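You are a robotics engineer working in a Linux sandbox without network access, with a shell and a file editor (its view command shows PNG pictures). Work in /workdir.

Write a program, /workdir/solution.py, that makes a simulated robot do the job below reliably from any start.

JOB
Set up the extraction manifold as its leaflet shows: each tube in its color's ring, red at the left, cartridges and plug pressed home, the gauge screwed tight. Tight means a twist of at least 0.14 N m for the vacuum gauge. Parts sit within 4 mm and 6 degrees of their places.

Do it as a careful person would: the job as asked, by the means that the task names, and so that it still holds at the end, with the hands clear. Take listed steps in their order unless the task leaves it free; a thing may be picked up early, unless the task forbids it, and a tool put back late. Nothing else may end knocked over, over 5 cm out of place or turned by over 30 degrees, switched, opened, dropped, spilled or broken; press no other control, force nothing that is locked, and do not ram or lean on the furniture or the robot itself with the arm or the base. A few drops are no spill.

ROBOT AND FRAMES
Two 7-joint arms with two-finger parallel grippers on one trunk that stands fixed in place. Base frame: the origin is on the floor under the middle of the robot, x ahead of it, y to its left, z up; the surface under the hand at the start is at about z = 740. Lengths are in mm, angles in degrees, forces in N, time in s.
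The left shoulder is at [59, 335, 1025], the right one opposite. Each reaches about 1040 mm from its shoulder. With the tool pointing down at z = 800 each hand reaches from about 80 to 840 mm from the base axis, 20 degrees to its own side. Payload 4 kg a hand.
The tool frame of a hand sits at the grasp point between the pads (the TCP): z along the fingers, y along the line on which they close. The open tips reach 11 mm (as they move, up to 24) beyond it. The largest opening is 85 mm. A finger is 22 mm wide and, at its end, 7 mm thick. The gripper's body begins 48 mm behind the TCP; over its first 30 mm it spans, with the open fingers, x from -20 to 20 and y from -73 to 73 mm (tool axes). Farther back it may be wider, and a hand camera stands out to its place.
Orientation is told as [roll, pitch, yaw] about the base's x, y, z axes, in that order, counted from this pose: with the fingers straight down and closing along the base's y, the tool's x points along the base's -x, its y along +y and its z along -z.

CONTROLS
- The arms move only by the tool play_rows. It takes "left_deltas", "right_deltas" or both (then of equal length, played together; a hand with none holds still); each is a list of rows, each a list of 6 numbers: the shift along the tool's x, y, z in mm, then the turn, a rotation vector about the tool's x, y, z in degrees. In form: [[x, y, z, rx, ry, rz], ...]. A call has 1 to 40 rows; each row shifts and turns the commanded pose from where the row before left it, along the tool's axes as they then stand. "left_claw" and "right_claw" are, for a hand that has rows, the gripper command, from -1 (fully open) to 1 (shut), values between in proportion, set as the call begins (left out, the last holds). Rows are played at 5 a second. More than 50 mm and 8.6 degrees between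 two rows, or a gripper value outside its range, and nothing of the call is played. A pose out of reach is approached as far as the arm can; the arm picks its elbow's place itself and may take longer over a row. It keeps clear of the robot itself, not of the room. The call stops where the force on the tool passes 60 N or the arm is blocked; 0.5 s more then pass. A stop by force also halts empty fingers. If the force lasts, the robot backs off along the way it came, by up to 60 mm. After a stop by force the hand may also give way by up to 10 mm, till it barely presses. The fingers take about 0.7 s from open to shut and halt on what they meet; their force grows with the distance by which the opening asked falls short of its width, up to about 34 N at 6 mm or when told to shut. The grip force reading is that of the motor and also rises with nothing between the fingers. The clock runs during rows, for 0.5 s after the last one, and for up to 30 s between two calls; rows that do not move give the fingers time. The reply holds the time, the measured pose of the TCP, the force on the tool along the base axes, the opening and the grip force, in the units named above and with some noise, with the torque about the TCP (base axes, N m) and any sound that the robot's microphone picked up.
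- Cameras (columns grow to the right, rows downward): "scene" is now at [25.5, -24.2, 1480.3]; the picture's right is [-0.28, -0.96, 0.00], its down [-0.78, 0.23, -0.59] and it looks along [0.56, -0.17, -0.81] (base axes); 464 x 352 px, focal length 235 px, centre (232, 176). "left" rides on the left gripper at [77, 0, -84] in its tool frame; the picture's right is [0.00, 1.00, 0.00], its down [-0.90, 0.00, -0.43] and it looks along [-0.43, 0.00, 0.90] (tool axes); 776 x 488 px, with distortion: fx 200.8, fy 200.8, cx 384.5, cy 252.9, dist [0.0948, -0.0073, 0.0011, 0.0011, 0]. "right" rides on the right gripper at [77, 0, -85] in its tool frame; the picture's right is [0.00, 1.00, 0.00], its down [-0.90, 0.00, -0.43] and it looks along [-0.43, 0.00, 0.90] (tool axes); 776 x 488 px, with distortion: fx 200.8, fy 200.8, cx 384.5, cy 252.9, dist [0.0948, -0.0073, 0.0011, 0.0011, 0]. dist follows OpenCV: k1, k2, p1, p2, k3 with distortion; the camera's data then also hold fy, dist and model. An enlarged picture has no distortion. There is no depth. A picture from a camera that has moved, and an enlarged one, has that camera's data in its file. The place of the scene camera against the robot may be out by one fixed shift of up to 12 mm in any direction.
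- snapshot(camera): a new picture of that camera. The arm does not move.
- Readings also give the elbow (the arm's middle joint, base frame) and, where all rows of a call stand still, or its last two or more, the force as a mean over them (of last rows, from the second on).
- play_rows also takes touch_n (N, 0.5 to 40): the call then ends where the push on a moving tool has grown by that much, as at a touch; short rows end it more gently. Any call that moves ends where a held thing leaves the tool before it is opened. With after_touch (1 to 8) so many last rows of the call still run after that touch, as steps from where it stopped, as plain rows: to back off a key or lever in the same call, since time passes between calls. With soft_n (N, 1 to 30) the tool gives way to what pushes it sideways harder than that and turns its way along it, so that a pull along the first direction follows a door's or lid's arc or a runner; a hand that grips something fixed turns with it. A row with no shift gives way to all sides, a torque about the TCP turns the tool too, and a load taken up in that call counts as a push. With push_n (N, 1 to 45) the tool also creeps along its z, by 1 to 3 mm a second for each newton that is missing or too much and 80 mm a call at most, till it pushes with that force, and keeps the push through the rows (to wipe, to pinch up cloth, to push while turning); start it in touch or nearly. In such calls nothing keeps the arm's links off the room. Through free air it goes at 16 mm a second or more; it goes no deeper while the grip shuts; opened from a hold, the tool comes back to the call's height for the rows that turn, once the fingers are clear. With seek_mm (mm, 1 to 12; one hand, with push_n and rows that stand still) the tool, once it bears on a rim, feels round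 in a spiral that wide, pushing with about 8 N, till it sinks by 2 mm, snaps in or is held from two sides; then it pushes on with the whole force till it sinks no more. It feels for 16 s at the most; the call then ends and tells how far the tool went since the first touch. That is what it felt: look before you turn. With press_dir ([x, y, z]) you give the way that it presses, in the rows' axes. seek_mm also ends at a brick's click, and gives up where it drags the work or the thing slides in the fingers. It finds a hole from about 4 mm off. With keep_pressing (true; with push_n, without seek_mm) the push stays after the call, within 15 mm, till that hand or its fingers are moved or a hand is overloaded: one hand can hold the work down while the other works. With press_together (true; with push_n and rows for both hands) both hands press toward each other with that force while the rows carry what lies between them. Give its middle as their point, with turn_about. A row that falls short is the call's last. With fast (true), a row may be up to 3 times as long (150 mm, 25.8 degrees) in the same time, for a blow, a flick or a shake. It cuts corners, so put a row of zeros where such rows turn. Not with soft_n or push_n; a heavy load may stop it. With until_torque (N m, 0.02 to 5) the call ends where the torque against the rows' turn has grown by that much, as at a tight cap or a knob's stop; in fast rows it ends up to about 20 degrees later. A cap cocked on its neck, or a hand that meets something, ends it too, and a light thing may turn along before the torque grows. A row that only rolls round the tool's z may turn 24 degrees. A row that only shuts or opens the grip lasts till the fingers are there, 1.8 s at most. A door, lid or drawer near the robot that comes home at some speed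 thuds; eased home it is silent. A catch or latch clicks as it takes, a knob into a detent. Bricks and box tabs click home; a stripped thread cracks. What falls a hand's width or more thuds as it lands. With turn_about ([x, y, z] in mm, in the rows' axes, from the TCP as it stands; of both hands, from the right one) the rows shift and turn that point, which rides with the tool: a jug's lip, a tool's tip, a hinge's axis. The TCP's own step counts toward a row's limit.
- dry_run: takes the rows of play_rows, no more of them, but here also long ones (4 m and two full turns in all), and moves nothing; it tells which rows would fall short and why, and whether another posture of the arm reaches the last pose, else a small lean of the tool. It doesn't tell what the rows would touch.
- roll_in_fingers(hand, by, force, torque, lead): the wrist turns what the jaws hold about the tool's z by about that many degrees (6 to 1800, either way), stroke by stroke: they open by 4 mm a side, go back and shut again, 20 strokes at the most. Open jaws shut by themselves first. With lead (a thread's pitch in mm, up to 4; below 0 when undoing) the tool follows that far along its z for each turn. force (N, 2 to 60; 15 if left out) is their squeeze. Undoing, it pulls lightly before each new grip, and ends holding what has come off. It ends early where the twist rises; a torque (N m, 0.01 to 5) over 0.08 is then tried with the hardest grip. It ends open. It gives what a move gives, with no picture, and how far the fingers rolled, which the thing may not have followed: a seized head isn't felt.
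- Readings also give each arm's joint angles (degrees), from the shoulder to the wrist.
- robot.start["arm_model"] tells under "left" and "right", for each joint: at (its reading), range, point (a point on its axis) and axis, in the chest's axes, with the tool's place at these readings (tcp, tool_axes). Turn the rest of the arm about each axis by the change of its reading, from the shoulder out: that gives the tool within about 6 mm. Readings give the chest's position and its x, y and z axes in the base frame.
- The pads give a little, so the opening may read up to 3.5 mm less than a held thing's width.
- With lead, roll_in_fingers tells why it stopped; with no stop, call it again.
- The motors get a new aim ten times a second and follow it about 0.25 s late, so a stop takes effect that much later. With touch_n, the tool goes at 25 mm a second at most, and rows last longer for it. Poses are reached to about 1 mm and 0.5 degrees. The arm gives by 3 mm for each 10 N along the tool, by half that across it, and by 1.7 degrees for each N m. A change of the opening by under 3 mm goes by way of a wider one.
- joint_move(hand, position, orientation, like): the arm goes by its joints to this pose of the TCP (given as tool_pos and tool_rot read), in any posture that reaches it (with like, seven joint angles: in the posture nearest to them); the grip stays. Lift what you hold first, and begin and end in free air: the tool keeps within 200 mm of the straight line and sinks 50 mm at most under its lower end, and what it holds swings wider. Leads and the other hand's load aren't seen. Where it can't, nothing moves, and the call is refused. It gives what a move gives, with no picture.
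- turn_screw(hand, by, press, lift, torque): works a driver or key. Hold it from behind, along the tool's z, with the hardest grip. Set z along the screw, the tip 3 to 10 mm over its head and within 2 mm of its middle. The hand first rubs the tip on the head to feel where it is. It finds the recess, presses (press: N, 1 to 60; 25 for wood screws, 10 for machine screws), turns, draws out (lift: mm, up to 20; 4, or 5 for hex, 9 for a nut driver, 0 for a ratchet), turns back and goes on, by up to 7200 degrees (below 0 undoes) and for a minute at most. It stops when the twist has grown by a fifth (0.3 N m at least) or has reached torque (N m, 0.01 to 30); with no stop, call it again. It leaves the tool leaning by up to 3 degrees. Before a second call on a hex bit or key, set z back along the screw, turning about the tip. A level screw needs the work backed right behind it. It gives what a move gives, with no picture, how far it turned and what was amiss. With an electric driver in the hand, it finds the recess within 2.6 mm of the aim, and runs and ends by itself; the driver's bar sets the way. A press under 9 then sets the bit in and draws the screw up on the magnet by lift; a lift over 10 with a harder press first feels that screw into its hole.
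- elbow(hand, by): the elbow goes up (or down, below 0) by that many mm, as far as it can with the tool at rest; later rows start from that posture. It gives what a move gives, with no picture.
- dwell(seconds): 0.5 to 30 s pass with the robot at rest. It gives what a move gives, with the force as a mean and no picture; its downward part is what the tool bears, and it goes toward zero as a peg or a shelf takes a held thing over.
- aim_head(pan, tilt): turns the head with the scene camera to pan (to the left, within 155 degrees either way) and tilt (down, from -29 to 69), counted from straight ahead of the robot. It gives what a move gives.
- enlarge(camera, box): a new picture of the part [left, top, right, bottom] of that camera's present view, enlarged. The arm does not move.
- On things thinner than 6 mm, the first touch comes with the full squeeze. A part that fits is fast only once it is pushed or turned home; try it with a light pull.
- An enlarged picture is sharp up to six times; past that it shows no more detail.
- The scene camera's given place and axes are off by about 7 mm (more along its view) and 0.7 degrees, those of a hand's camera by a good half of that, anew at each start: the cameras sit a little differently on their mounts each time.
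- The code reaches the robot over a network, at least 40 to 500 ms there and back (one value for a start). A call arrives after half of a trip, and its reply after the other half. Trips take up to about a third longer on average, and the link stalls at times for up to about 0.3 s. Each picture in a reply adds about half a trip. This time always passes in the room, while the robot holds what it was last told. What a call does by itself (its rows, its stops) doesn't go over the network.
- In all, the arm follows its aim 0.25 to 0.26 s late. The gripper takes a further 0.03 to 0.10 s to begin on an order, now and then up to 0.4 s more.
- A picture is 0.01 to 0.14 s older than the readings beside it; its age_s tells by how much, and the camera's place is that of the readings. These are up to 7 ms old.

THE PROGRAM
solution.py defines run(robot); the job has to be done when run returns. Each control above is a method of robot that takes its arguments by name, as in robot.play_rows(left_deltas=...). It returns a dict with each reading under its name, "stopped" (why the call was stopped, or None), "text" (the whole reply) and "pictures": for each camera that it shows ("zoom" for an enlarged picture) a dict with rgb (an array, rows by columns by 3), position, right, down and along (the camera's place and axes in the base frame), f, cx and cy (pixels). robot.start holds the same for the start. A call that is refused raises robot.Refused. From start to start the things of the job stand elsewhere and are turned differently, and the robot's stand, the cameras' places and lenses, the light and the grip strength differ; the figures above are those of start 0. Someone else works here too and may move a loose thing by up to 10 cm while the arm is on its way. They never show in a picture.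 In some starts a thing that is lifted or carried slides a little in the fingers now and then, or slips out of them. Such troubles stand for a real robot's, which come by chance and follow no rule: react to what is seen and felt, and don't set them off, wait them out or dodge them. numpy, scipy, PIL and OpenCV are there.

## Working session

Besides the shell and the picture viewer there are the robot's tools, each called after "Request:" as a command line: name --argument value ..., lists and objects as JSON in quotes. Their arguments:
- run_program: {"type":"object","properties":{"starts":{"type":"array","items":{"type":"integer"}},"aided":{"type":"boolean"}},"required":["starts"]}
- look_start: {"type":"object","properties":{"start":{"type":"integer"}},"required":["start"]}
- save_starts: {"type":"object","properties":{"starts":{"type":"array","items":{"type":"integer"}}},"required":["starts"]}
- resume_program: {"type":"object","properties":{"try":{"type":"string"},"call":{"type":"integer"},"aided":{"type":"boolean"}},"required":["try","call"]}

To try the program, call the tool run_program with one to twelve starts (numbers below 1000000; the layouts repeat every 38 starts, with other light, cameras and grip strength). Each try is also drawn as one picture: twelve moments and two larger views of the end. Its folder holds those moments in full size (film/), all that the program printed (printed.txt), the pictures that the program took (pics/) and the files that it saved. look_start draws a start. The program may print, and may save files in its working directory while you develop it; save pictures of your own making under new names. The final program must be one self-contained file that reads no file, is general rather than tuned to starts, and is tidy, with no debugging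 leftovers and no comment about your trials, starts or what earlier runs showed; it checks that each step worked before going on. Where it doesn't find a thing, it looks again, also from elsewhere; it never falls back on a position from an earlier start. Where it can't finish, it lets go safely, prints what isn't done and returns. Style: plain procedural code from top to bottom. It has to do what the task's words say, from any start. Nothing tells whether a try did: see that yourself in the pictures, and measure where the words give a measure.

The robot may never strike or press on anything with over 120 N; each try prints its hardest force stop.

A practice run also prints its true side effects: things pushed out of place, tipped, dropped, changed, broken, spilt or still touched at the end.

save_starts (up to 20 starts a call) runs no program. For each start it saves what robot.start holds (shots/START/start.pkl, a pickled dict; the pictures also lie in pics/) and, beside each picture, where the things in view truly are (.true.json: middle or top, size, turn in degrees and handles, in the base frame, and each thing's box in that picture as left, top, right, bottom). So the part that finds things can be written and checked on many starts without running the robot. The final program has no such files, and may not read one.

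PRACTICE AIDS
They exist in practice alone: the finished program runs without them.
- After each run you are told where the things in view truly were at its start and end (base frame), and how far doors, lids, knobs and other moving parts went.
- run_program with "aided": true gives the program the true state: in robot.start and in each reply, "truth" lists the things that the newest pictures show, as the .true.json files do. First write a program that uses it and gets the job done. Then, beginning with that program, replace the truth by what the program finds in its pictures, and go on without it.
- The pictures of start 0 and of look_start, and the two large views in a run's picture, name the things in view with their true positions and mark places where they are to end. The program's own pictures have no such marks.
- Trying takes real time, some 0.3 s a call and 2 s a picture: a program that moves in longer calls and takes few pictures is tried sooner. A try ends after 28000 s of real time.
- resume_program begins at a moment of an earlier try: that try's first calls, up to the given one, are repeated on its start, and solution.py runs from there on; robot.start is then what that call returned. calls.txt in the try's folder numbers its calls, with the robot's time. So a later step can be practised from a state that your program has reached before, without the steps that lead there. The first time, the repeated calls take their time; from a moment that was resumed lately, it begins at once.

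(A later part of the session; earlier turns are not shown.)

```bash
cd /workdir; cat src/40_arm.py src/50_plan.py
```

```text
# ---------------------------------------------------------------- the arms

JOINT_SIGNS = {"left": np.array([-1, 1, 1, 1, 1, 1, 1]), "right": np.array([1, 1, -1, 1, -1, 1, -1])}


def reading(hand, what):
    return np.array(state["reply"][f"{hand}_{what}"], float)


def tool_pose(hand):
    pose = shift(*reading(hand, "tool_pos"))
    pose[:3, :3] = Rotation.from_euler("xyz", reading(hand, "tool_rot"), degrees=True).as_matrix()
    return pose @ FINGERS_DOWN


def chain(hand, joints):
    """The tool's pose for joint readings."""
    arm = state["arm"][hand]
    q = np.moveaxis(np.asarray(joints, float) * JOINT_SIGNS[hand], -1, 0)
    elbow = shift(*arm["shoulder"]) @ turn("z", q[0]) @ turn("y", q[1]) @ turn("z", q[2]) @ shift(z=arm["upper"])
    wrist = elbow @ turn("y", q[3]) @ turn("z", q[4]) @ shift(z=arm["fore"])
    return wrist @ turn("y", q[5]) @ turn("z", q[6] + arm["roll"]) @ shift(z=arm["hand"])


def learn_arms(start):
    state["arm"] = {}
    for hand in HANDS:
        model = start["arm_model"][hand]
        points = np.array(model["point"]) @ np.array(start["chest axes"]) + start["chest position"]
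        arm = state["arm"][hand] = {
            "shoulder": points[1], "upper": norm(points[3] - points[1]), "fore": norm(points[5] - points[3]),
            "hand": norm(np.array(model["tcp"]) - model["point"][5]), "range": np.array(model["range"]), "roll": 0.0}
        arm["roll"] = yaw_of(inverse(chain(hand, reading(hand, "joint angles"))) @ tool_pose(hand))


def postures(hand, tools):
    """Joint readings for tool poses, for several places of the elbow, with a cost for each."""
    arm = state["arm"][hand]
    side = 1 if hand == "left" else -1
    swing = np.array([-30, -15, 0, 15, 30, 45, 60])
    reach = spot(tools, z=-arm["hand"]) - arm["shoulder"]
    span, ahead = norm(reach), unit(reach)
    a, b = arm["upper"], arm["fore"]
    foot = np.clip((a * a - b * b + span * span) / (2 * span), -a, a)
    top = unit(UP - ahead * ahead[:, 2:])
    out = (np.cos(np.radians(swing))[:, None] * top[:, None]
           + side * np.sin(np.radians(swing))[:, None] * np.cross(top, ahead)[:, None])
    upper = ahead[:, None] * foot[:, None, None] + out * np.sqrt(a * a - foot * foot)[:, None, None]
    axes = along(np.zeros(3), unit(upper))
    fore = np.einsum("nkji,nkj->nki", axes[..., :3, :3], unit(reach[:, None] - upper))
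    axes = axes @ along(np.zeros(3), fore)
    rest = np.swapaxes(axes, -1, -2)[..., :3, :3] @ (tools @ turn("z", -arm["roll"]))[:, None, :3, :3]
    q = np.degrees(np.stack([
        np.arctan2(upper[..., 1], upper[..., 0]), np.arccos(np.clip(upper[..., 2] / a, -1, 1)),
        np.arctan2(fore[..., 1], fore[..., 0]), np.arccos(np.clip(fore[..., 2], -1, 1)),
        np.arctan2(rest[..., 1, 2], rest[..., 0, 2]), np.arccos(np.clip(rest[..., 2, 2], -1, 1)),
        np.arctan2(rest[..., 2, 1], -rest[..., 2, 0])], -1)) * JOINT_SIGNS[hand]
    room = np.minimum(q - arm["range"][:, 0], arm["range"][:, 1] - q)
    room[..., 3] = np.minimum(q[..., 3] - 12, room[..., 3])
    room[..., 5] = np.minimum(q[..., 5] - 18, room[..., 5])
    room[..., [4, 6]] -= 6
    cost = (np.clip(1 - room / 25, 0, None) ** 2).sum(-1) * 3 + ((swing - 10) / 40) ** 2
    cost += (q[..., 0] / 90) ** 4 + (q[..., 2] / 110) ** 4
    elbow, wrist = (arm["shoulder"] + upper)[..., :2], (arm["shoulder"] + reach)[:, None, :2]
    off_trunk = np.minimum(np.minimum(norm(elbow), norm(elbow + wrist) / 2) - 210, norm(wrist) - 260)
    cost += 2 * np.exp(-off_trunk.clip(0) / 30)
    return q, np.where((room.min(-1) > 6) & (upper[..., 2] > 60) & (off_trunk > 0), cost, np.inf)


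def solve_arm(hand, stations):
    """The best posture for each run of tool poses (runs, stations, 4, 4): joints at each station, and cost."""
    runs, count = stations.shape[:2]
    q, cost = postures(hand, stations.reshape(-1, 4, 4))
    q, cost = q.reshape(runs, count, -1, 7), cost.reshape(runs, count, -1).max(1)
    if count > 1:
        cost[np.abs(np.diff(q, axis=1)).max((1, 3)) > 50] = np.inf
    best = cost.argmin(1)
    return q[np.arange(runs), :, best], cost[np.arange(runs), best]



# ---------------------------------------------------------------- choosing grips and paths

GAP = 4.0       # how much wider than a thing the fingers open at the least
BACK = 65.0     # how far behind a grip the hand stops to look
FINGER = np.array(      # balls: x, out from the pad's face, back from the tip, radius
    [(x, 3.5, back, 3.5) for x in (-7.5, 0, 7.5) for back in (3.5, 12, 22, 33)]
    + [(x, out, 0.8, 0.8) for x in (-10.2, 10.2) for out in (0.8, 6.2)]
    + [(x, 8.5, back, 5) for x in (-2.5, 2.5) for back in (11, 22, 34)]
    + [(x, 6.5, back, 6.5) for x in (-13, 13) for back in (47, 59)] + [(0, 15, 50, 11), (0, 24, 66, 16)])
PALM = np.array(        # balls: x, y, z, radius
    [(0, y, -68, 22) for y in (-48, -24, 0, 24, 48)] + [(-36, y, -92, 30) for y in (-14, 14)]
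    + [(88, 0, -95, 32), (52, 0, -108, 26), (0, 0, -112, 45), (0, 0, -160, 48), (0, 0, -215, 55), (0, 0, -300, 65)])


def finger_reach(width):
    return np.interp(width, [30, 40, 85], [24, 22.7, 11])


def hand_balls(width):
    """Balls (x, y, z, radius) that fill the hand at an opening, in the tool's frame."""
    width = np.asarray(width, float)[..., None]
    x, out, back, radius = FINGER.T
    fingers = [np.stack(np.broadcast_arrays(x, side * (width / 2 + out), finger_reach(width) - back, radius), -1)
               for side in (-1, 1)]
    return np.concatenate([*fingers, np.broadcast_to(PALM, width.shape[:-1] + PALM.shape)], -2)


def height_over_table(poses, balls):
    return (dot(poses[..., None, 2, :3], balls[..., :3]) - balls[..., 3]).min(-1) + poses[..., 2, 3] - TABLE


def round_grips(kind, low, high, radius, thorough):
    """Grips on one section of a round part; the longer the line that the pads bear on, the better."""
    heights = np.arange(high - 1.25 + 8 * thorough, low - 8 * thorough, -4 if high - low > 20 else -2)
    height, depth, pitch = grid(heights, (-2, 0.5, 3, 5.5, 8, 12), np.arange(-140, 141, 10))
    tips = shift(z=height) @ turn("y", pitch) @ FINGERS_DOWN @ shift(z=depth)
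    line = carry(inverse(tips), np.outer(np.arange(low + 0.25, high, 0.5), UP))
    bite = 0.5 * ((np.abs(line[..., 0]) < 9) & (line[..., 2] < -2) & (line[..., 2] > -35)).sum(-1)
    tools = tips @ shift(z=-finger_reach(2 * radius))
    solids = KINDS[kind]["solids"] + np.outer(KINDS[kind]["solids"][:, 6] > radius, [0, 0, -2, 2, 0, 0, 2])
    free = bite >= min(high - low, 4)
    balls = hand_balls(2 * radius + 1)
    for back in (0, 10):
        free &= (gap_to(solids, carry(tools @ shift(z=-back), balls[:, :3])) > balls[:, 3]).all(-1)
    unseen = np.exp(-((pitch - 36) / 20) ** 2) * KINDS[kind]["length"] / 60
    cost = 8 / (np.minimum(bite, 16) + 1) + 0.7 * (np.minimum(np.abs(pitch), 90) / 50) ** 2 + unseen
    cost = np.where(free, cost + 0.02 * (high - tips[:, 2, 3]), np.inf)
    if not thorough:
        least = np.tile(cost.reshape(len(heights), -1).min(0), len(heights))
        free &= (cost == least) & (np.abs(pitch) <= 60)
    return tools[free], np.full(free.sum(), 2.0 * radius), pitch[free], cost[free]


@functools.cache
def grips(kind, thorough):
    """Ways to hold a thing: the tool's poses in its frame, the widths between the pads, the pitches and the costs.

    Thoroughness 0 gives the usual ones, 1 all, and 2 those off its middle, where a finger wedges it out of a corner.
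    """
    if thorough == 2:
        tools, widths, pitches, costs = (np.concatenate([column] * 2) for column in grips(kind, 1))
        return tools @ shift(y=np.repeat([-2, 2], len(tools) // 2)), widths, pitches, costs + 3
    if kind == "rack":      # by one post, with the camera over the rings
        end, x, pitch = grid((0, 180), (77, 80, 83), np.arange(-24, 25, 8))
        tools = turn("z", end) @ shift(x, 0, 70) @ turn("y", pitch) @ FINGERS_DOWN @ shift(z=-12)
        return tools, np.full(len(x), 24.0), pitch, (pitch / 16) ** 2 + np.abs(x - 81) / 6
    if kind == "lid":       # by the middle of the port bar
        pitch = np.arange(-32, 33, 8)
        tools = shift(z=29.5 + 11 * np.abs(np.sin(np.radians(pitch)))) @ turn("y", pitch) @ FINGERS_DOWN @ shift(z=-24)
        return tools, np.full(len(pitch), 26.0), pitch, (pitch / 16) ** 2
    sections = [round_grips(kind, *hold, thorough) for hold in KINDS[kind]["holds"]]
    if kind == "plug" and thorough:     # from end to end
        tools = shift(z=14.5) @ turn("x", 90) @ FINGERS_DOWN @ shift(x=np.array([-4, 0, 4]), z=-19)
        sections.append((tools, np.full(3, 29.0), np.full(3, 90), np.array([2.5, 2, 2.5])))
    return [np.concatenate(column) for column in zip(*sections)]


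def crowding(name, tools, widths, rise):
    """The cost of closeness for a hand that comes along its fingers, shuts on a thing, and rises."""
    floor = height_over_table(tools, hand_balls(widths + 2 * GAP))
    gaps = np.where(floor > 0.8, 25.0, 0.0)
    for back, up, opening in ((0, 0, GAP), (0, 0, 0), (14, 0, GAP), (32, 0, GAP), (BACK, 0, GAP),
                              (0, rise / 5, 0), (0, rise / 2, 0)):
        left = gaps > 0.6
        poses = shift(z=up) @ tools[left] @ shift(z=-back)
        gaps[left] = np.minimum(gaps[left], clearance(poses, hand_balls(widths[left] + opening), [name]))
    closeness = 4.5 * np.exp(-gaps.clip(0) / 3.5) + np.exp(-gaps.clip(0) / 12) + np.exp(-floor.clip(0) / 2)
    return np.where(gaps > 0.6, closeness, np.inf)


def roomy_opening(name, tool, width):
    """The opening at which the fingers keep clear of both a thing and its neighbours by the most."""
    gaps = np.arange(GAP, 3.1 * GAP)
    poses = np.repeat(tool @ shift(z=np.array([[0], [-14], [-32]])), len(gaps), 1)
    balls = hand_balls(width + gaps)
    room = np.minimum(clearance(poses, balls, [name]), height_over_table(poses, balls) + 3).min(0)
    return width + gaps[np.argmax(np.minimum(room, gaps / 2) + gaps / 10)]


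def stances(name, poses, tools, widths, rise, hands=HANDS):
    """For each hand, pose of a thing and grip: the cost, and the joints behind the grip, at it and over it."""
    shape = (len(hands), len(poses), len(tools))
    tools, widths = (poses[:, None] @ tools).reshape(-1, 4, 4), np.tile(widths, len(poses))
    room = crowding(name, tools, widths, rise)
    fits = np.isfinite(room)
    costs, joints = np.full((len(hands), len(room)), np.inf), np.zeros((len(hands), len(room), 3, 7))
    stations = np.stack([tools[fits] @ shift(z=-BACK), tools[fits], shift(z=rise) @ tools[fits]], 1)
    for k, hand in enumerate(hands if fits.any() else ()):
        joints[k, fits], costs[k, fits] = solve_arm(hand, stations)
    costs += room + state["chance"].random(costs.shape) * min(0.4 * state["attempt"], 1.5)
    return costs.reshape(shape), joints.reshape(*shape, 3, 7)


def plan_pick(name, places, rise, onward=0, good=(4, np.inf, np.inf)):
    """The best hand and grip that take a thing and can also bring it to one of these places (all spins given)."""
    plan = {"cost": np.inf}
    for thorough, enough in enumerate(good[:1] if name in LARGE else good):
        plan = min(plan, best_grip(name, places, rise, onward, thorough), key=cost_of)
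        if plan["cost"] < enough:
            break
    return plan


def cost_of(plan):
    return plan["cost"]


def best_grip(name, places, rise, onward, thorough):
    tools, widths, pitches, grip_costs = grips(kind_of(name), thorough)
    poses = spun(kind_of(name), things[name])
    here, joints = stances(name, poses, tools, widths, 45)
    here += grip_costs + 0.7 * (np.array(HANDS) != state["hand"])[:, None, None]
    families = np.arange(len(tools)) if name in LARGE else 100 * pitches + widths
    tried = [np.where(families == family, costs, np.inf) for costs in here.min(1) for family in np.unique(families)]
    tried = np.unique([costs.argmin() for costs in tried if np.isfinite(costs.min())])
    if not len(tried) or not len(places):
        return {"cost": np.inf}
    there, later = stances(name, places, tools[tried], widths[tried], rise)
    there += np.reshape(onward, (-1, 1))
    side, k = np.unravel_index((here[..., tried].min(1) + there.min(1)).argmin(), (2, len(tried)))
    turning = np.abs(joints[side, :, tried[k], None, 2] - later[side, :, k, 2]).max(-1)
    total = here[side, :, tried[k], None] + there[side, :, k] + 0.003 * turning
    spin = total.min(1).argmin()
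    return {"cost": total.min(), "name": name, "hand": HANDS[side], "width": widths[tried[k]],
            "tool": poses[spin] @ tools[tried[k]], "joints": joints[side, spin, tried[k], 0]}


def plan_put(places, rise, onward=0):
    """The number of the best of these places for the held thing, and the joints over it."""
    hand = state["hand"]
    costs, joints = stances(state["held"], places, inverse(state["grip"])[None], [state["width"]], rise, [hand])
    joints = joints[0, :, 0, 2]
    costs = costs.ravel() + onward + 0.003 * np.abs(joints - reading(hand, "joint angles")).max(-1)
    log("put cost %.1f" % costs.min())  # dev
    return (costs.argmin(), joints[costs.argmin()]) if np.isfinite(costs).any() else (None, None)


def free_patch(name):
    """A place on the table, within both hands' reach, that has room for a thing."""
    patches = shift(*grid(np.arange(400, 661, 20), np.arange(-340, 361, 20)), TABLE)
    size = 125 if name in LARGE else 70
    ring = carry(SPINS[::2], [(radius, 0, 20) for radius in (size / 3, size / 1.5, size)]).reshape(-1, 3)
    room = clearance(patches, np.c_[ring, np.full(len(ring), 15)], [name]).clip(-30, 10)
    whim = state["chance"].random(len(room)) * state["attempt"]
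    return patches[np.argmax(room + whim - norm(spot(patches)[:, :2] - (500, 0)) / 40)]


def resting_places(name):
    """Where a thing can wait: a tube in a free socket, anything else on the table."""
    kind = kind_of(name)
    if "tube" in kind and "holder" in things:
        sockets = things["holder"] @ shift(*np.transpose(WIDE_SOCKETS), 5)
        return sockets[clearance(sockets, np.array([[0, 0, 50, 0]]), [name]) > 12]
    places = free_patch(name) @ SPINS[::3]
    if name in LARGE:
        return places
    lying = places @ turn("y", 87 if kind == "cartridge" else 90) @ shift(*-middle(kind, np.eye(4)))
    return shift(z=TABLE - lowest_point(kind, lying)) @ lying


def makeshift_places(name):
    """Poses as near the table as any grip can bring a round part, and how far it would sink from each."""
    kind, patch = kind_of(name), free_patch(name)
    heading, pitch = grid(range(0, 360, 30), range(-60, 61, 6))
    poses = turn("z", heading) @ turn("y", pitch) @ FINGERS_DOWN @ state["grip"]
    poses = shift(*(spot(patch) - middle(kind, poses)).T) @ poses
    fingers = height_over_table(poses @ inverse(state["grip"]), hand_balls(state["width"] + 2 * GAP))
    poses = shift(z=-np.minimum(lowest_point(kind, poses) - TABLE, fingers - 2)) @ poses
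    return poses, spot(poses, z=KINDS[kind]["length"] / 2)[:, 2] - TABLE


def waiting_places(name):
    """Resting places with all their spins, and what it would cost to bring the thing from each to its seat."""
    kind, pose = kind_of(name), things[name]
    rests, onward = resting_places(name), []
    for things[name] in rests:
        onward.append(min(plan_pick(name, free_seats(name), KINDS[kind]["rise"], good=(np.inf, np.inf))["cost"], 30))
    things[name] = pose
    places = spun(kind, rests)
    return places, np.repeat(onward, len(places) // len(rests))


def hand_and_load(hand):
    balls = hand_balls(reading(hand, "gripper_width"))
    if state["held"] and hand == state["hand"]:
        corners = np.vstack(hulls(kind_of(state["held"])))
        points = np.vstack([corners * scale for scale in ((1, 1, 1), (0.6, 1, 1), (0.2, 1, 1), (1, 1, 0.5))])
        balls = np.vstack([balls, np.c_[carry(state["grip"], points), np.ones(len(points))]])
    return balls


def nearest_posture(hand, poses, joints, extra=0):
    """Of some poses, the one with a good posture near these joints: (pose, joints), or None."""
    q, cost = postures(hand, poses)
    cost = cost + np.abs(q - joints).max(-1) / 15 + np.reshape(extra, (-1, 1))
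    k, swing = np.unravel_index(cost.argmin(), cost.shape)
    return (poses[k], q[k, swing]) if np.isfinite(cost.min()) else None


def raised(hand, stop, balls, height, retreat):
    """A stop above this one, nearer the shoulder and more upright if it must be: a list of one, or of none."""
    pose, joints = stop
    rise = max(height - height_over_table(pose, balls), 0)
    inward = unit((state["arm"][hand]["shoulder"] - spot(pose)) * (1, 1, 0))
    righting = unit(np.cross(pose[:3, 2], -UP)) * min(180 - tilt_of(pose), 50)
    options = grid((0, 0.3, 0.7), (0, 0.4, 1)).T
    poses = [nudge(np.r_[spot(pose) + (pull * rise + retreat) * inward + rise * UP, part * righting])
             @ shift(*-spot(pose)) @ pose for pull, part in options]
    stop = nearest_posture(hand, np.array(poses), joints, options @ (3, 5))
    return [stop] if stop and rise + retreat > 8 else []


def tightest(hand, stops, balls):
    """By how much a route misses the room that it should keep, and the stop to raise there and its number."""
    joints = np.concatenate([np.linspace(a[1], b[1], 24) for a, b in zip(stops, stops[1:])])
    path = chain(hand, joints)
    gaps = np.minimum(clearance(path, balls, most=40.0), height_over_table(path, balls) * 0.3)
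    points = carry(path, balls[:, :3])[..., :2]
    wanted = [min(gaps[end], 25) - 4 + norm(points - points[end]).max(-1) / 3 for end in (0, -1)]
    lack = np.minimum(np.minimum(*wanted), 40) - gaps
    k = lack.argmax()
    return max(lack[k], 0), (path[k], joints[k]), k // 24 + 1


def plan_route(hand, goal):
    """Stops (pose, joints) that lead the hand up, over everything on the bench, and down to a goal; or None."""
    balls, start = hand_and_load(hand), (tool_pose(hand), reading(hand, "joint angles"))
    if np.abs(goal[1] - start[1]).max() < 10 and tightest(hand, [start, goal], balls)[0] == 0:
        return [goal]
    routes = []
    for mending in (0, 1, 3):
        for height, retreat in ((150, 0), (200, 0), (255, 0), (255, 60), (320, 0), (320, 60), (320, 120), (380, 120)):
            ends = [raised(hand, stop, balls, height, retreat) for stop in (start, goal)]
            stops = [start, *ends[0], *ends[1], goal]
            lack, worst, k = tightest(hand, stops, balls)
            for _ in range(mending * (lack > 0)):
                stops[k:k] = raised(hand, worst, balls, height + 40, retreat) if lack else []
                lack, worst, k = tightest(hand, stops, balls)
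            routes.append((lack, stops[1:]))
            if lack == 0:
                log("route", len(routes) - 1)  # dev
                return stops[1:]
    lack, stops = min(routes, key=lambda route: route[0])
    log("route LACK %.0f" % lack)  # dev
    return stops if lack < 12 else None


def plan_peek(hand, over, joints, target, span):
    """A pose near `over` from which the hand's camera sees a point past the held thing, and the joints for it."""
    lens = state["lens"][hand][1]
    side, back = grid((1, -1, 0.5, -0.5, 0), (0, 45, 90))
    ahead = unit((over @ lens)[:3, 2] * (1, 1, 0))
    peeks = shift(*np.outer(-ahead, back)) @ over @ shift(y=side * span)
    room = np.min([clearance(shift(*(part * (spot(over) - spot(peeks))).T) @ peeks, hand_and_load(hand))
                   for part in (0, 0.35, 0.7)], 0)
    seen_at = carry(inverse(peeks @ lens), [target])[:, 0]
    behind_hand = np.maximum(np.arctan2(seen_at[:, 1], seen_at[:, 2]) - 0.15, 0)
    costs = 4 * (1 - abs(side)) + back / 45 + 15 * behind_hand + 30 * np.exp(-room / 6)
    return nearest_posture(hand, peeks, joints, costs) or (over, joints)


def plan_side_view(hand, points, tools):
    """A pose and joints from which a free hand sees two points from beside the other hand's fingers, or None.

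    It keeps to its own side, and clear of the other hand at each of these tool poses.
    """
    heading, fall, span, roll, aside = grid(range(0, 360, 15), (20, 32, 44), (280, 400), range(0, 360, 45), (8, 28))
    eyes = shift(*np.mean(points, 0)) @ turn("z", heading) @ turn("y", 90 + fall) @ shift(z=-span)
    poses = eyes @ turn("z", roll) @ turn("x", -aside) @ inverse(state["lens"][hand][1])
    mine, theirs = np.vstack([PALM, (0, 0, -10, 60)]), np.vstack([PALM, hand_and_load(state["hand"])[::4]])
    apart = np.min([norm(carry(inverse(tool) @ poses, mine[:, :3])[:, :, None] - theirs[:, :3])
                    - mine[:, 3:] - theirs[:, 3] for tool in tools], (0, 2, 3))
    own_side = (spot(poses, z=-310) - spot(tools[0], z=-310))[:, 1] * (1 if hand == "left" else -1)
    free = (apart > 70) & (own_side > 220) & (clearance(poses, mine, most=60.0) > 50)
    free &= height_over_table(poses, mine) > 160
    costs = 10 / np.maximum(np.abs(eyes[:, :3, 2] @ tools[0][:3, 1]), 0.1) + span / 60
    for point, weight in zip(points, (20, 6)):
        sights = along(np.array(point), unit(spot(eyes) - point))
        costs += weight * (clearance(sights, np.array([(0, 0, z, 0) for z in range(30, 200, 12)])) < 8)
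    costs += state["chance"].random(len(costs)) * 2 * state["attempt"]
    return nearest_posture(hand, poses, reading(hand, "joint angles"), np.where(free, costs, np.inf))
```

```bash
cd /workdir; cat src/60_move.py; cat dev/ed.py dev/mk.py dev/devtail.py
```

```text
# ---------------------------------------------------------------- moving and looking

PARKING = {"left": (400, 490, 1080), "right": (400, -620, 1080)}
OUTLOOKS = {    # for each hand: where its camera stands, what it looks at, and how it is turned
    "right": [((450, -380, 1160), (590, -400), -30), ((450, -30, 1160), (570, -90), -90),
              ((620, -200, 1160), (570, -150), -180), ((550, -490, 1140), (560, -370), 90)],
    "left": [((420, -90, 1160), (500, -60), 90), ((520, 150, 1160), (680, 140), 30),
             ((620, 10, 1160), (560, 20), 180), ((630, 290, 1120), (660, 130), -90)]}


def note(reply):
    """Keeps a reply's readings and sounds, and notices when the held thing has left the fingers."""
    state["reply"] = reply
    state["calls"] += 1  # dev
    heard = [line for line in reply["text"].splitlines() if line.startswith("heard")]
    state["heard"] += " ".join(heard)
    state["stale"] |= any("thud" in line or "pop" in line for line in heard)
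    if any("pop" in line for line in heard):
        state["fixed"] -= {name for name in ROUND if kind_of(name) in SNAPPING}
    if heard or reply["stopped"]: log("  !", heard, (reply["stopped"] or "")[:110])  # dev
    if state["held"]:
        name, hand = state["held"], state["hand"]
        things[name] = tool_pose(hand) @ state["grip"]
        if reading(hand, "gripper_width") < 0.6 * state["width"]:
            state["held"] = None
            del things[name]
            raise lost(f"the {name} has slipped out of the fingers")
    return reply


def play(hand, rows, claw=None, **options):
    options[hand + "_deltas"] = [[float(value) for value in row] for row in rows]
    if claw is not None:
        options[hand + "_claw"] = float(claw)
    reply = state["robot"].play_rows(**options)
    state["reply"] = reply
    if reply["stopped"] or "push_n" in options or "until_torque" in options:
        state["aim"][hand] = tool_pose(hand)
    return note(reply)


def follow(hand, poses, **options):
    """Plays a row for each pose."""
    rows = [step_between(a, b) for a, b in zip([state["aim"][hand], *poses], poses)]
    state["aim"][hand] = poses[-1]
    return play(hand, rows, **options)


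def glide(hand, pose, stride=25, **options):
    start = state["aim"][hand]
    step = step_between(start, pose)
    count = int(min(max(norm(step[:3]) / stride, norm(step[3:]) / 6), 39)) + 1
    return follow(hand, [start @ nudge(step * (k + 1) / count) for k in range(count)], **options)


def set_fingers(hand, width):
    """Opens the fingers to a width, or shuts them with their whole force at 0."""
    play(hand, [np.zeros(6)], claw=np.clip((42.3 - width) / 43, -1, 1) if width else 1)


def swing(hand, pose, joints):
    """Moves by the joints; a path that bows far from the straight line, or is refused, is taken in halves."""
    start = reading(hand, "joint angles")
    path = chain(hand, np.linspace(start, joints, 13))
    points = spot(path)
    bow, sag = norm(points - np.linspace(points[0], points[-1], 13)).max(), min(points[[0, -1], 2]) - points[:, 2].min()
    if bow > 150 or sag > 30 or not try_joint_move(hand, pose, joints):
        if np.abs(joints - start).max() < 20:
            glide(hand, pose, touch_n=8)
        else:
            swing(hand, path[6], (start + joints) / 2)
            if np.abs(joints - reading(hand, "joint angles")).max() > 0.8 * np.abs(joints - start).max():
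                raise Setback("the arm cannot get there")
            swing(hand, pose, joints)
    if np.abs(reading(hand, "joint angles") - joints).max() > 15: log("posture", reading(hand, "joint angles"), joints)  # dev
    if norm(step_between(tool_pose(hand), pose)) > 8:
        raise lost("the arm was held up on its way")


def try_joint_move(hand, pose, joints):
    angles = Rotation.from_matrix((pose @ FINGERS_DOWN)[:3, :3]).as_euler("xyz", degrees=True)
    try:
        state["reply"] = state["robot"].joint_move(hand=hand, position=spot(pose).tolist(),
                                                   orientation=angles.tolist(), like=joints.tolist())
    except state["robot"].Refused:
        log("REFUSED", hand, reading(hand, "joint angles"), joints, spot(pose))  # dev
        return False
    state["aim"][hand] = tool_pose(hand) if state["reply"]["stopped"] else pose
    note(state["reply"])
    return True


def travel(hand, pose, joints):
    route = plan_route(hand, (pose, joints))
    if not route:
        glide(hand, shift(z=50) @ tool_pose(hand), touch_n=3)
        raise Setback("there is no clear way for the hand")
    for stop in route:
        swing(hand, *stop)


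def park(hand):
    if norm(spot(tool_pose(hand)) - PARKING[hand]) > 30:
        poses = shift(*PARKING[hand]) @ SPINS @ FINGERS_DOWN
        travel(hand, *nearest_posture(hand, poses, reading(hand, "joint angles")))


def other_than(hand):
    return HANDS[1 - HANDS.index(hand)]


def look(hand, point, radius):
    """An enlarged view of what lies within a radius of a point."""
    lens, camera = state["lens"][hand]
    local = carry(inverse(tool_pose(hand) @ camera), [point])[0]
    half = np.clip(lens["f"] * radius / local[2], 70, 250) * np.array([1, 0.63])
    centre = np.clip(local[:2] / local[2] * lens["f"] + (lens["cx"], lens["cy"]), half,
                     np.array(lens["rgb"].shape[1::-1]) - half)
    box = np.r_[centre - half, centre + half].astype(int).tolist()
    state["calls"] += 1  # dev
    view = new_view(hand, state["robot"].enlarge(camera=hand, box=box)["pictures"]["zoom"])
    view["number"] = state["calls"]; dump(view)  # dev
    return view


def fingers_of(hand):
    """For each finger, points whose hull it is."""
    balls = hand_balls(reading(hand, "gripper_width"))[:2 * len(FINGER), None]
    skin = balls[..., :3] + balls[..., 3:] * np.vstack([np.eye(3), -np.eye(3)])
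    return list(carry(tool_pose(hand), skin.reshape(2, -1, 3)))


def past_fingers(view):
    """The view without what the fingers and the held thing hide."""
    bodies = fingers_of(view["hand"])
    if state["held"] and view["hand"] == state["hand"]:
        bodies += [carry(things[state["held"]], hull) for hull in hulls(kind_of(state["held"]))]
    return covered(view, bodies)


def side_views(points, tools, radius):
    """The free hand's view of the held thing and its goal, if it can get one."""
    hand = other_than(state["hand"])
    goal = plan_side_view(hand, points, tools)
    if not goal:
        return []
    try:
        travel(hand, *goal)
    except Setback:
        park(hand)
        return []
    log("side view %.2f" % abs(unit(spot(goal[0] @ state["lens"][hand][1]) - points[0]) @ tools[0][:3, 1]), spot(goal[0]), "tilt %.0f" % (180 - tilt_of(goal[0])))  # dev
    view = past_fingers(look(hand, np.mean(points, 0), radius))
    nearer = [name for name in state["placed"] if "cartridge" in name
              and project(view, spot(things[name], z=40))[1] < project(view, points[0])[1]]
    bodies = [carry(things[name], hull) for name in nearer for hull in hulls("cartridge")]
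    return [covered(view, bodies + fingers_of(state["hand"]))]


def look_from(hand, eye, target, yaw):
    """Brings a hand's camera to a place and returns its view of a point on the bench; no view if out of reach."""
    sight = unit(np.subtract(target, eye))
    camera = nudge(np.r_[eye, Rotation.align_vectors([sight], [-UP])[0].as_rotvec(degrees=True)])
    turns = np.array([0, -20, 20, -50, 50, -90, 90])
    poses = camera @ turn("z", yaw + turns) @ FINGERS_DOWN @ turn("y", 8) @ shift(-77, 0, 85)
    goal = nearest_posture(hand, poses, reading(hand, "joint angles"), np.abs(turns) / 8)
    if not goal:
        return []
    travel(hand, *goal)
    return [past_fingers(look(hand, target, 1.05 * norm(np.subtract(target, eye))))]


def survey():
    """Looks over the bench with the free hands; while a thing is missing, again from further round."""
    views = []
    for spread in (0, 1):
        for hand in ("right", "left") if state["hand"] == "right" else HANDS:
            if not (state["held"] and hand == state["hand"]):
                park(other_than(hand))
                for eye, target, yaw in OUTLOOKS[hand]:
                    out = spread * np.r_[np.subtract(target, (560, -70)), 0]
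                    views += look_from(hand, eye + 0.3 * out - spread * np.array([50, 0, 30]),
                                       (*target, TABLE + 20) + 0.7 * out, yaw)
        if not state["calibrated"]:
            state["calibrated"] = calibrate(views)
            search_leaflet(views)
        missing = refresh(views)
        log("survey", spread, "missing", missing, *["\n  %s %s %.0f %.0f" % (name, spot(pose), tilt_of(pose), yaw_of(pose)) for name, pose in things.items()])  # dev
        if not missing:
            break
    state["stale"] = False
def sub(f, a, b, n=1):
    f=F.get(f,f); s=open(f).read(); assert s.count(a)>=1, (f,a); assert n!=1 or s.count(a)==1, (f,a,s.count(a)); open(f,'w').write(s.replace(a,b))
def between(f, start, end, new):
    f=F.get(f,f); s=open(f).read(); i=s.index(start); j=s.index(end,i) if end else len(s); open(f,'w').write(s[:i]+new+s[j:])
F={k:'/workdir/src/'+v for k,v in dict(H='10_head.py',M='20_models.py',V='30_vision.py',A='40_arm.py',P='50_plan.py',W='60_move.py',J='70_job.py').items()}
import sys,glob
s=''.join(open(f).read() for f in sorted(glob.glob('/workdir/src/*.py')))+open('/workdir/dev/devtail.py').read()+'\n'+open(sys.argv[1]).read()
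compile(s,'solution.py','exec'); open('/workdir/solution.py','w').write(s)


np.set_printoptions(suppress=True, precision=1, linewidth=220)
LOG = []
def log(*a):
    if not LOG: LOG.append(open("log.txt", "w"))
    print("[%d %.0f]" % (state.get("calls", 0), state["reply"]["t"] if "reply" in state else 0), *a, file=LOG[0], flush=True)
DUMPS = []
TRUTH = [None]
def save_dumps():
    import pickle
    pickle.dump(DUMPS, open("dumps.pkl", "wb"))
def dump(view):
    import copy
    DUMPS.append(copy.deepcopy({"number": view["number"], "hand": view["hand"], "things": things, "tool": tool_pose(view["hand"]), "opening": reading(view["hand"], "gripper_width"),
                  "joints": reading(view["hand"], "joint angles"), "truth": TRUTH[0], "fits": [],
                  "state": {k: v for k, v in state.items() if k not in ("robot", "reply", "lens")}}))
    save_dumps()
def note_fit(view, name, pose):
    [d for d in DUMPS if d["number"] == view["number"]][0]["fits"].append((name, pose.copy()))
class Spy:
    def __init__(self, robot): self.robot = robot
    def __getattr__(self, name): return getattr(self.robot, name)
    def enlarge(self, **k):
        reply = self.robot.enlarge(**k); TRUTH[0] = reply.get("truth"); return reply
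plain_run = run
def run(robot):
    import traceback
    try: plain_run(Spy(robot))
    except Exception: log(traceback.format_exc()); raise
    save_dumps()
    log("END cpu %.0f" % time.process_time(), len(state["placed"]), state["tight"])
```

```bash
cd /workdir; ls runs | tail -30; cat dev/snaps.py; python dev/snaps.py 027 | tail -70; grep -h "sought" runs/02[2-7]*/log.txt | wc -l
```

```text
023_start39
023_start40
023_start42
023_start43
023_start44
023_start46
023_start47
023_start49
023_start50
023_start52
023_start53
024_start50
025_start40
025_start41
025_start50
026_start40
026_start45
026_start48
027_start45
027_start48
027_start51
027_start54
027_start55
027_start56
027_start57
027_start58
027_start59
027_start60
027_start61
027_start62
import sys,glob,re
for d in sorted(sum([glob.glob('/workdir/runs/%s_*'%a) for a in sys.argv[1:]],[])):
    cur=None; out=[]
    for l in open(d+'/log.txt'):
        m=re.match(r'\[(\d+) \d+\] (.*)',l)
        if not m: continue
        n,t=m.groups()
        if t.startswith('PICK'): cur=t.split()[1]; pitch=t.split()[-1]
        if cur not in('cartridge','plug'): continue
        if t.startswith('lowered'): out.append('%s@%s/%s L%s'%(cur[0],n,pitch,t.split()[1]))
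        elif 'snap' in t: out[-1]+=' SNAP'
        elif t.startswith(('pressed','sought')): out[-1]+=' %s%s(%s)'%(t[0],t.split()[1],re.findall(r'\[([^\]]*)\]',t)[-1].split()[-1])
    print(d[-7:],' | '.join(out))
start45 c@205/-40 L7.3 SNAP p-1.0(9.) | c@228/-40 L8.1 SNAP p-0.3(6.6) | c@252/-40 L6.4 SNAP p0.6(7.3) | c@278/-70 L6.2 SNAP p-1.4(11.) | p@303/-20 L1.7 SNAP p-0.7(7.5)
start48 c@173/-40 L7.7 SNAP p-0.2(8.5) | c@196/-40 L7.3 SNAP p-0.2(7.8) | c@221/-70 L6.6 SNAP p-1.0(8.8) | c@247/-50 L7.3 SNAP p-0.8(11.8) | p@271/-20 L1.1 SNAP p0.1(-0.2)
start51 c@174/-40 L7.2 SNAP p-0.8(8.9) | c@199/-60 L9.8 SNAP p0.6(0.6) | c@223/70 L7.2 SNAP p-1.0(8.7) | c@250/-100 L9.6 SNAP p0.7(9.8) SNAP | p@322/50 L-2.4 p-2.6(3.)
start54 c@190/-60 L6.9 SNAP p-0.4(8.5) | c@217/-70 L8.3 SNAP p0.8(0.1) | c@244/50 L4.7 SNAP p-1.7(7.2) | c@268/-90 L10.0 p9.8(1.9) SNAP s1.0(1.) | p@295/-30 L9.0 SNAP p1.2(0.4)
start55 c@174/-40 L7.3 SNAP p-0.4(-0.2) | c@200/-100 L9.4 SNAP p1.8(-0.3) | c@225/-50 L7.5 SNAP p-0.1(10.3) | c@251/-70 L8.7 SNAP p0.5(9.6) | p@275/10 L0.6 SNAP p-1.2(7.6)
start56 c@208/-40 L6.2 SNAP p-1.5(7.9) | c@234/-60 L8.0 SNAP p0.0(1.3) | c@259/-80 L6.3 SNAP p-1.4(6.7) | c@285/-60 L6.6 SNAP p-0.6(8.3) SNAP | p@310/-20 L-1.2 p-1.2(4.8)
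start57 c@173/-40 L7.3 SNAP p-0.4(8.9) | c@197/-40 L9.1 SNAP p-0.6(0.8) | c@220/-60 L7.0 SNAP p-0.5(7.1) | c@245/-70 L9.7 p9.5(1.7) s-2.6(1.8) | c@489/-70 L2.5
start58 c@203/-40 L6.3 SNAP p-1.2(8.) | c@227/-40 L6.4 SNAP p-0.8(10.9) | c@251/-50 L7.0 SNAP p-0.4(7.4) | c@277/-50 L7.6 SNAP p0.4(7.9) SNAP | p@302/10 L-0.1 p-0.0(7.)
start59 c@173/-40 L6.2 SNAP p0.5(7.2) | c@196/-40 L6.8 SNAP p-1.1(10.3) | c@220/-60 L6.2 SNAP p-0.8(8.2) | c@245/-90 L9.6 SNAP p4.1(-2.3) SNAP | p@271/-30 L-1.6 p-1.5(5.6)
start60 c@172/-40 L6.7 SNAP p-0.8(9.) | c@221/-60 L7.1 SNAP p-0.8(0.6) | c@247/-80 L6.5 SNAP p-0.6(5.5) | c@271/-50 L8.2 SNAP p0.1(0.6) | p@294/-10 L-0.0 SNAP p-1.0(7.5)
start61 c@173/-10 L7.8 SNAP p1.0(8.5) | c@196/-10 L6.8 SNAP p-0.0(8.) | c@220/-80 L7.1 SNAP p-0.8(11.8) | c@244/-90 L9.2 SNAP p1.5(10.1) SNAP | p@268/-40 L0.1 p0.0(10.1)
start62 c@174/-40 L7.6 SNAP p-0.2(0.1) | c@197/-40 L7.5 SNAP p-0.5(-0.3) | c@223/-70 L7.9 SNAP p0.4(0.7) | c@249/80 L7.9 SNAP p0.0(-0.1) | p@275/-10 L0.3 SNAP p-1.0(9.7)
7
```

```bash
cd /workdir; cat dev/le.py; cat dev/sum.py; cat dev/lga.sh; for r in runs/027_*; do echo $r; grep -h SETBACK $r/log.txt; done
```

```text
# le.py RUN.. : errors of base tracking (lid, tank, rack) against the truth, before and after each look
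import sys,glob,pickle,numpy as np
exec(open('/workdir/dev/vlib.py').read())
np.set_printoptions(precision=1,suppress=True,linewidth=200)
OFF={'lid':(0,0,27),'tank':(27,0,48),'rack':(0,0,40)}
R={}
for run in sys.argv[1:]:
  for r in sorted(glob.glob('/workdir/runs/%s_*'%run)):
    D=pickle.load(open(r+'/dumps.pkl','rb')); last=None
    for d in D:
        t=d['truth']
        if t is None or not d['state']['held']: continue
        if isinstance(t,dict): t=sum([x if isinstance(x,list) else [] for x in t.values()],[])
        for nm,p in d['fits']:
            if nm not in OFF or nm==d['state']['held'] or (last is not None and np.allclose(last,p)): continue
            x=[x for x in t if {'lid':'manifold lid','tank':'tank','rack':'tube rack'}[nm] in x['name']]
            if not x: continue
            last=p; c=np.array(x[0]['centre'])
            e0=spot(d['things'][nm],*OFF[nm])-c; e1=spot(p,*OFF[nm])-c
            if norm(e0)>8: continue
            R.setdefault(nm,[]).append((*e0,*e1))
            if norm(e1[:2])>2.2: print(r[-11:],d['number'],nm,e0,e1)
for nm,v in R.items():
    v=np.array(v); print(nm,len(v),'mean',v.mean(0))
    for a in (0,.3,.5,.7,1):
        e=norm((1-a)*v[:,:2]+a*v[:,3:5]); print('  ',a,'rms %.2f p90 %.2f max %.2f'%(np.sqrt((e**2).mean()),np.percentile(e,90),e.max()))
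import sys,glob,re
for d in sorted(glob.glob('/workdir/runs/%s_*'%sys.argv[1])):
    L=open(d+'/log.txt').read().splitlines()
    print('==',d.split('/')[-1],L[-1][:40],'refused',sum('REFUSED' in l for l in L),'sought',sum('sought' in l for l in L),'lowered',sum('lowered' in l for l in L),'sides',sum('side view' in l for l in L),'thud',sum('thud' in l for l in L))
    for l in L:
        if 'SETBACK' in l or 'Error' in l or 'posture' in l: print('    ',l[:110])
# lga.sh run from to [width]: full log between call numbers
awk -v a=$2 -v b=$3 '/^\[/{n=substr($1,2)+0} n>=a&&n<=b' /workdir/runs/$1/log.txt | grep -v -e route -e '\] stroke' -e 'force on the tool changed' | cut -c1-${4:-150}
runs/027_start45
[29 87] SETBACK the fingers did not get hold of the rack
runs/027_start48
runs/027_start51
[261 569] SETBACK the plug has moved
[285 631] SETBACK the plug has moved
runs/027_start54
runs/027_start55
runs/027_start56
[109 251] SETBACK the yellow tube does not go in
runs/027_start57
[256 558] SETBACK the cartridge 4 does not go in
[261 566] SETBACK the lid is not where it was
[281 619] SETBACK the lid is not in sight
[299 668] SETBACK the lid is not in sight
[317 716] SETBACK the lid is not in sight
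[335 763] SETBACK the lid is not in sight
[353 811] SETBACK the lid is not in sight
[371 859] SETBACK the lid is not in sight
[389 907] SETBACK the lid is not in sight
[407 955] SETBACK the lid is not in sight
[425 1003] SETBACK the lid is not in sight
[444 1053] SETBACK the lid is not in sight
[462 1102] SETBACK the lid is not in sight
[480 1151] SETBACK the lid is not in sight
runs/027_start58
[23 72] SETBACK the rack is not where it was
[56 168] SETBACK the rack has slid in the fingers
runs/027_start59
runs/027_start60
[183 447] SETBACK the cartridge 3 is not where it was
runs/027_start61
runs/027_start62
```

```bash
cd /workdir; diff -rq src src_027; echo ---51; sh dev/lga.sh 027_start51 250 325 170 | grep -v '^  ' | grep -v -e refresh -e '\]     ' | head -50; echo ---56; sh dev/lga.sh 027_start56 80 125 170 | grep -v '^  '| head -50
```

```text
---51
[250 541] lowered 9.6 off [-0.4 -0. ] [1.2 1.  0.5] True
[251 546]   ! ['heard: snap'] 
[251 546] pressed 0.7 [-0.1  4.   9.8] False
[255 551] PICK plug left cost 3.7 w 16.0 tilt 40 part [694.   72.6 743.9] pitch -40
[261 569] track plug [[0.88, 1.0]] [ 2.8 -3.7  0. ] 261
[261 569] SETBACK the plug has moved
[280 619] survey 0 missing [] 
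[280 619] PICK plug left cost 3.8 w 16.0 tilt 40 part [694.   72.6 743.8] pitch -40
[285 631] track plug [[0.86, 1.0]] [ 2.6 -3.8  0. ] 285
[285 631] SETBACK the plug has moved
[304 681] survey 0 missing [] 
[304 681] PICK plug left cost 4.2 w 16.0 tilt 50 part [694.1  72.6 743.7] pitch 50
[309 699] track plug [[1.14, 1.0]] [-0.4  0.   0. ] 309
[311 704] at plug [-0.3  0.6 -0.6 -0.1  0.1 -0.1] [ 0.7 -0.6  0. ] opening 28.0
[312 705] grip 16.0 29.6 [0.2 0.3 0.9]
[313 707] put cost 1.2
[317 718] side view 0.60 [ 562.7 -250.   979.9] tilt 60
[319 718] held held plug [[1.32, 1.0], [1.24, 0.68]] [23  8  6 22 23 23 23 10 10  6] 6 [-0.7  0.2  1.3  0.4 -1.3  0.5] 318
[319 718] track tank [[1.11, 0.92], [0.77, 0.97]] [ 0.6  0.1 -0. ] 318
[322 726] lowered -2.4 off [-0.7  0. ] [ 0.1 -0.4 -0.8] True
[323 727] pressed -2.6 [-2.4  2.3  3. ] False
---56
[80 199] held held yellow tube [[1.0, 1.0], [1.15, 0.5]] [24  3  6 11 29 25 16  4  6 -3] 4 [ 0.8 -0.2 -1.5 -0.6 -4.1 -0.1] 79
[80 199] track rack [[1.06, 0.8], [0.96, 0.78]] [-0.3 -0.2  0.1] 79
[83 207] lowered 39.4 off [ 0.6 -0.7] [-0.2  1.2 -0.1] True
[85 211] lowered 42.7 off [-0.8  0.9] [-0.3  0.5  1. ] True
[87 217] lowered 3.7 off [-0.2  0. ] [0.3 0.4 0.4] True
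[89 219] lowered 3.6 off [0.5 0.4] [0.1 0.6 0.4] True
[91 222] lowered 3.8 off [-0.1 -1. ] [-0.4 -0.4  0. ] True
[93 225] lowered 5.0 off [-0.4  0.1] [-0.1  0.1 -0.2] True
[95 228] lowered 3.7 off [0.5 0.3] [0.2 0.4 0.9] True
[97 231] lowered 3.7 off [ 0.  -0.1] [-0.3  0.2  0.9] True
[99 234] lowered 4.7 off [ 0.3 -0.1] [ 0.2  0.8 -0.3] True
[101 237] lowered 3.3 off [0.1 0.7] [0.2 0.1 0.6] True
[103 239] lowered 3.4 off [-0.5  0.2] [ 0.6  0.  -0.6] True
[105 242] lowered 3.8 off [ 0.5 -0.5] [-0.5  0.4 -0.7] True
[107 246] lowered 3.5 off [-0.6 -0.2] [ 0.  -0.1  0.3] True
[109 251] SETBACK the yellow tube does not go in
[109 251] put cost 0.9
[112 260] side view 0.83 [493.3 114.  970.2] tilt 70
[114 260] held held yellow tube [[1.22, 1.0], [1.17, 0.67]] [34  0  1 -1 11 40 40 20 10  5] 5 [-1.8 -0.   2.7  0.7  4.2 -0. ] 113
[114 260] track rack [[1.09, 0.8], [0.77, 0.71]] [ 0.2 -0.1  0.2] 113
[117 272] lowered -1.9 off [-0.7  0.1] [1.1 0.4 0.4] True
[121 276] confirm yellow tube 1.06 1.00 [-1.1 -0.6 -0.6  0.   0.5 -0. ] 121
[121 276] PICK green tube right cost 2.2 w 16.0 tilt 20 part [639.1 158.6 744.6] pitch -20
```

```bash
cd /workdir; echo ---58; sh dev/lga.sh 027_start58 20 70 170 | grep -v '^  ' | grep -v -e refresh -e '\]     ' -e search | head -40; echo ---45;  sh dev/lga.sh 027_start45 20 32 170 | grep -v '^  ' | grep -v -e refresh -e '\]     ' -e search | head; echo ---57; sh dev/lga.sh 027_start57 228 262 170 | grep -v '^  ' | head -30
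```

```text
---58
[23 72] track rack [[0.01, 0.97]] [ 0.  -0.1  0. ] 23
[23 72] SETBACK the rack is not where it was
[41 127] survey 0 missing [] 
[41 127] PICK rack right cost 3.8 w 24.0 tilt 0 part [ 479.9 -545.4  740. ] pitch 0
[46 141] track rack [[0.95, 0.97]] [-0.2  0.5 -0. ] 46
[48 147] at rack [ 0.1 -0.7  1.5  0.1 -0.1 -0.2] [ 0.8 -0.4 -0.4] opening 36.0
[49 149] grip 23.8 27.0 [ 0.5 -0.8  0.5]
[50 151] put cost 2.7
[54 168] side view 0.59 [ 510.6   31.1 1015.3] tilt 72
[56 168] held held rack [[0.93, 0.84], [0.32, 1.0]] [ 26   7  15  30  42  41   8   0  -7 -18] 4 [ 1.5  0.  -0.5  0.2 -6.   0.1] 55
[56 168] track tank [[0.95, 0.88], [1.04, 0.72]] [-0.4 -0.4  0.5] 55
[56 168] SETBACK the rack has slid in the fingers
[56 168] put cost 4.7
[61 182] side view 0.59 [499.9  59.  962.5] tilt 70
[63 182] held held rack [[0.92, 0.84], [0.71, 0.93]] [ 74   5   5  14  39  74  39  10  -2 -13] 5 [-0.3 -0.1  0.3  0.2  0.1 -0.1] 62
[63 182] track tank [[1.06, 0.91], [0.96, 0.96]] [0.6 0.2 0.3] 62
[66 194] lowered 0.2 off [ 0.3 -0.9] [1.1 0.  2. ] True
[70 199] confirm rack 0.94 1.00 [-0.8 -0.4 -1.1 -0.2  0.4 -0.2] 70
[70 199] PICK red tube right cost 2.3 w 16.0 tilt 10 part [578.3  61.3 744.7] pitch -10
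---45
[23 73] track rack [[1.04, 1.0]] [0.5 0.4 0. ] 23
[25 80] at rack [-0.5 -0.2  0.6  0.1 -0.3  0. ] [ 0.4  0.3 -0.2] opening 36.0
[26 82] grip 0.0 16.9 [ 0.4 -0.3 -0.2]
[29 87] SETBACK the fingers did not get hold of the rack
---57
[230 500] track cartridge 4 [[1.59, 1.0]] [ 1.   0.2 -0. ] 230
[232 506] at cartridge 4 [ 0.5  0.8 -0.4 -0.2 -0.1  0.1] [-0.7 -1.1  0.5] opening 27.6
[233 506] grip 15.2 32.8 [ 0.3  0.4 -0.3]
[234 509] put cost 2.6
[240 525] side view 0.79 [ 463.4 -370.2 1039.5] tilt 58
[242 525] held held cartridge [[1.39, 0.88], [0.92, 0.51]] [51  8 20 30 52 51 44 27 20 12] 4 [ 0.4  0.6 -0.  -0.2 -1.3  0.2] 241
[242 525] track lid [[0.0, 0.01], [0.97, 0.46]] [-2.  -2.9 -0. ] 241
[245 534] lowered 9.7 off [-0.5 -0.5] [ 0.4 -0.3  2.1] True
[246 538] pressed 9.5 [-0.6  0.1  1.7] True
[247 546]   ! [] stopped in row 10 (left hand): it sank and bears again, or is held from two sides; the commanded pose is now t
[247 546] sought -2.6 [-2.4 -6.6] [ 0.7 -0.7  1.8]
[255 554] weight -0.12
[256 558] SETBACK the cartridge 4 does not go in
[256 558] put cost 2.1
[259 566] side view 0.79 [ 461.7 -373.3 1039.7] tilt 58
[261 566] held held cartridge [[1.32, 0.91], [0.72, 0.5]] [44 11 22 30 36 43 25 27 23 21] 0 [-0.4 -0.1  0.1  0.1  1.9 -0.1] 260
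[261 566] track lid [[0.0, 0.01], [0.16, 0.46]] [-0.2 -0.7 -0. ] 260
[261 566] SETBACK the lid is not where it was
[262 573]   ! ['heard: thud, thud'] 
```

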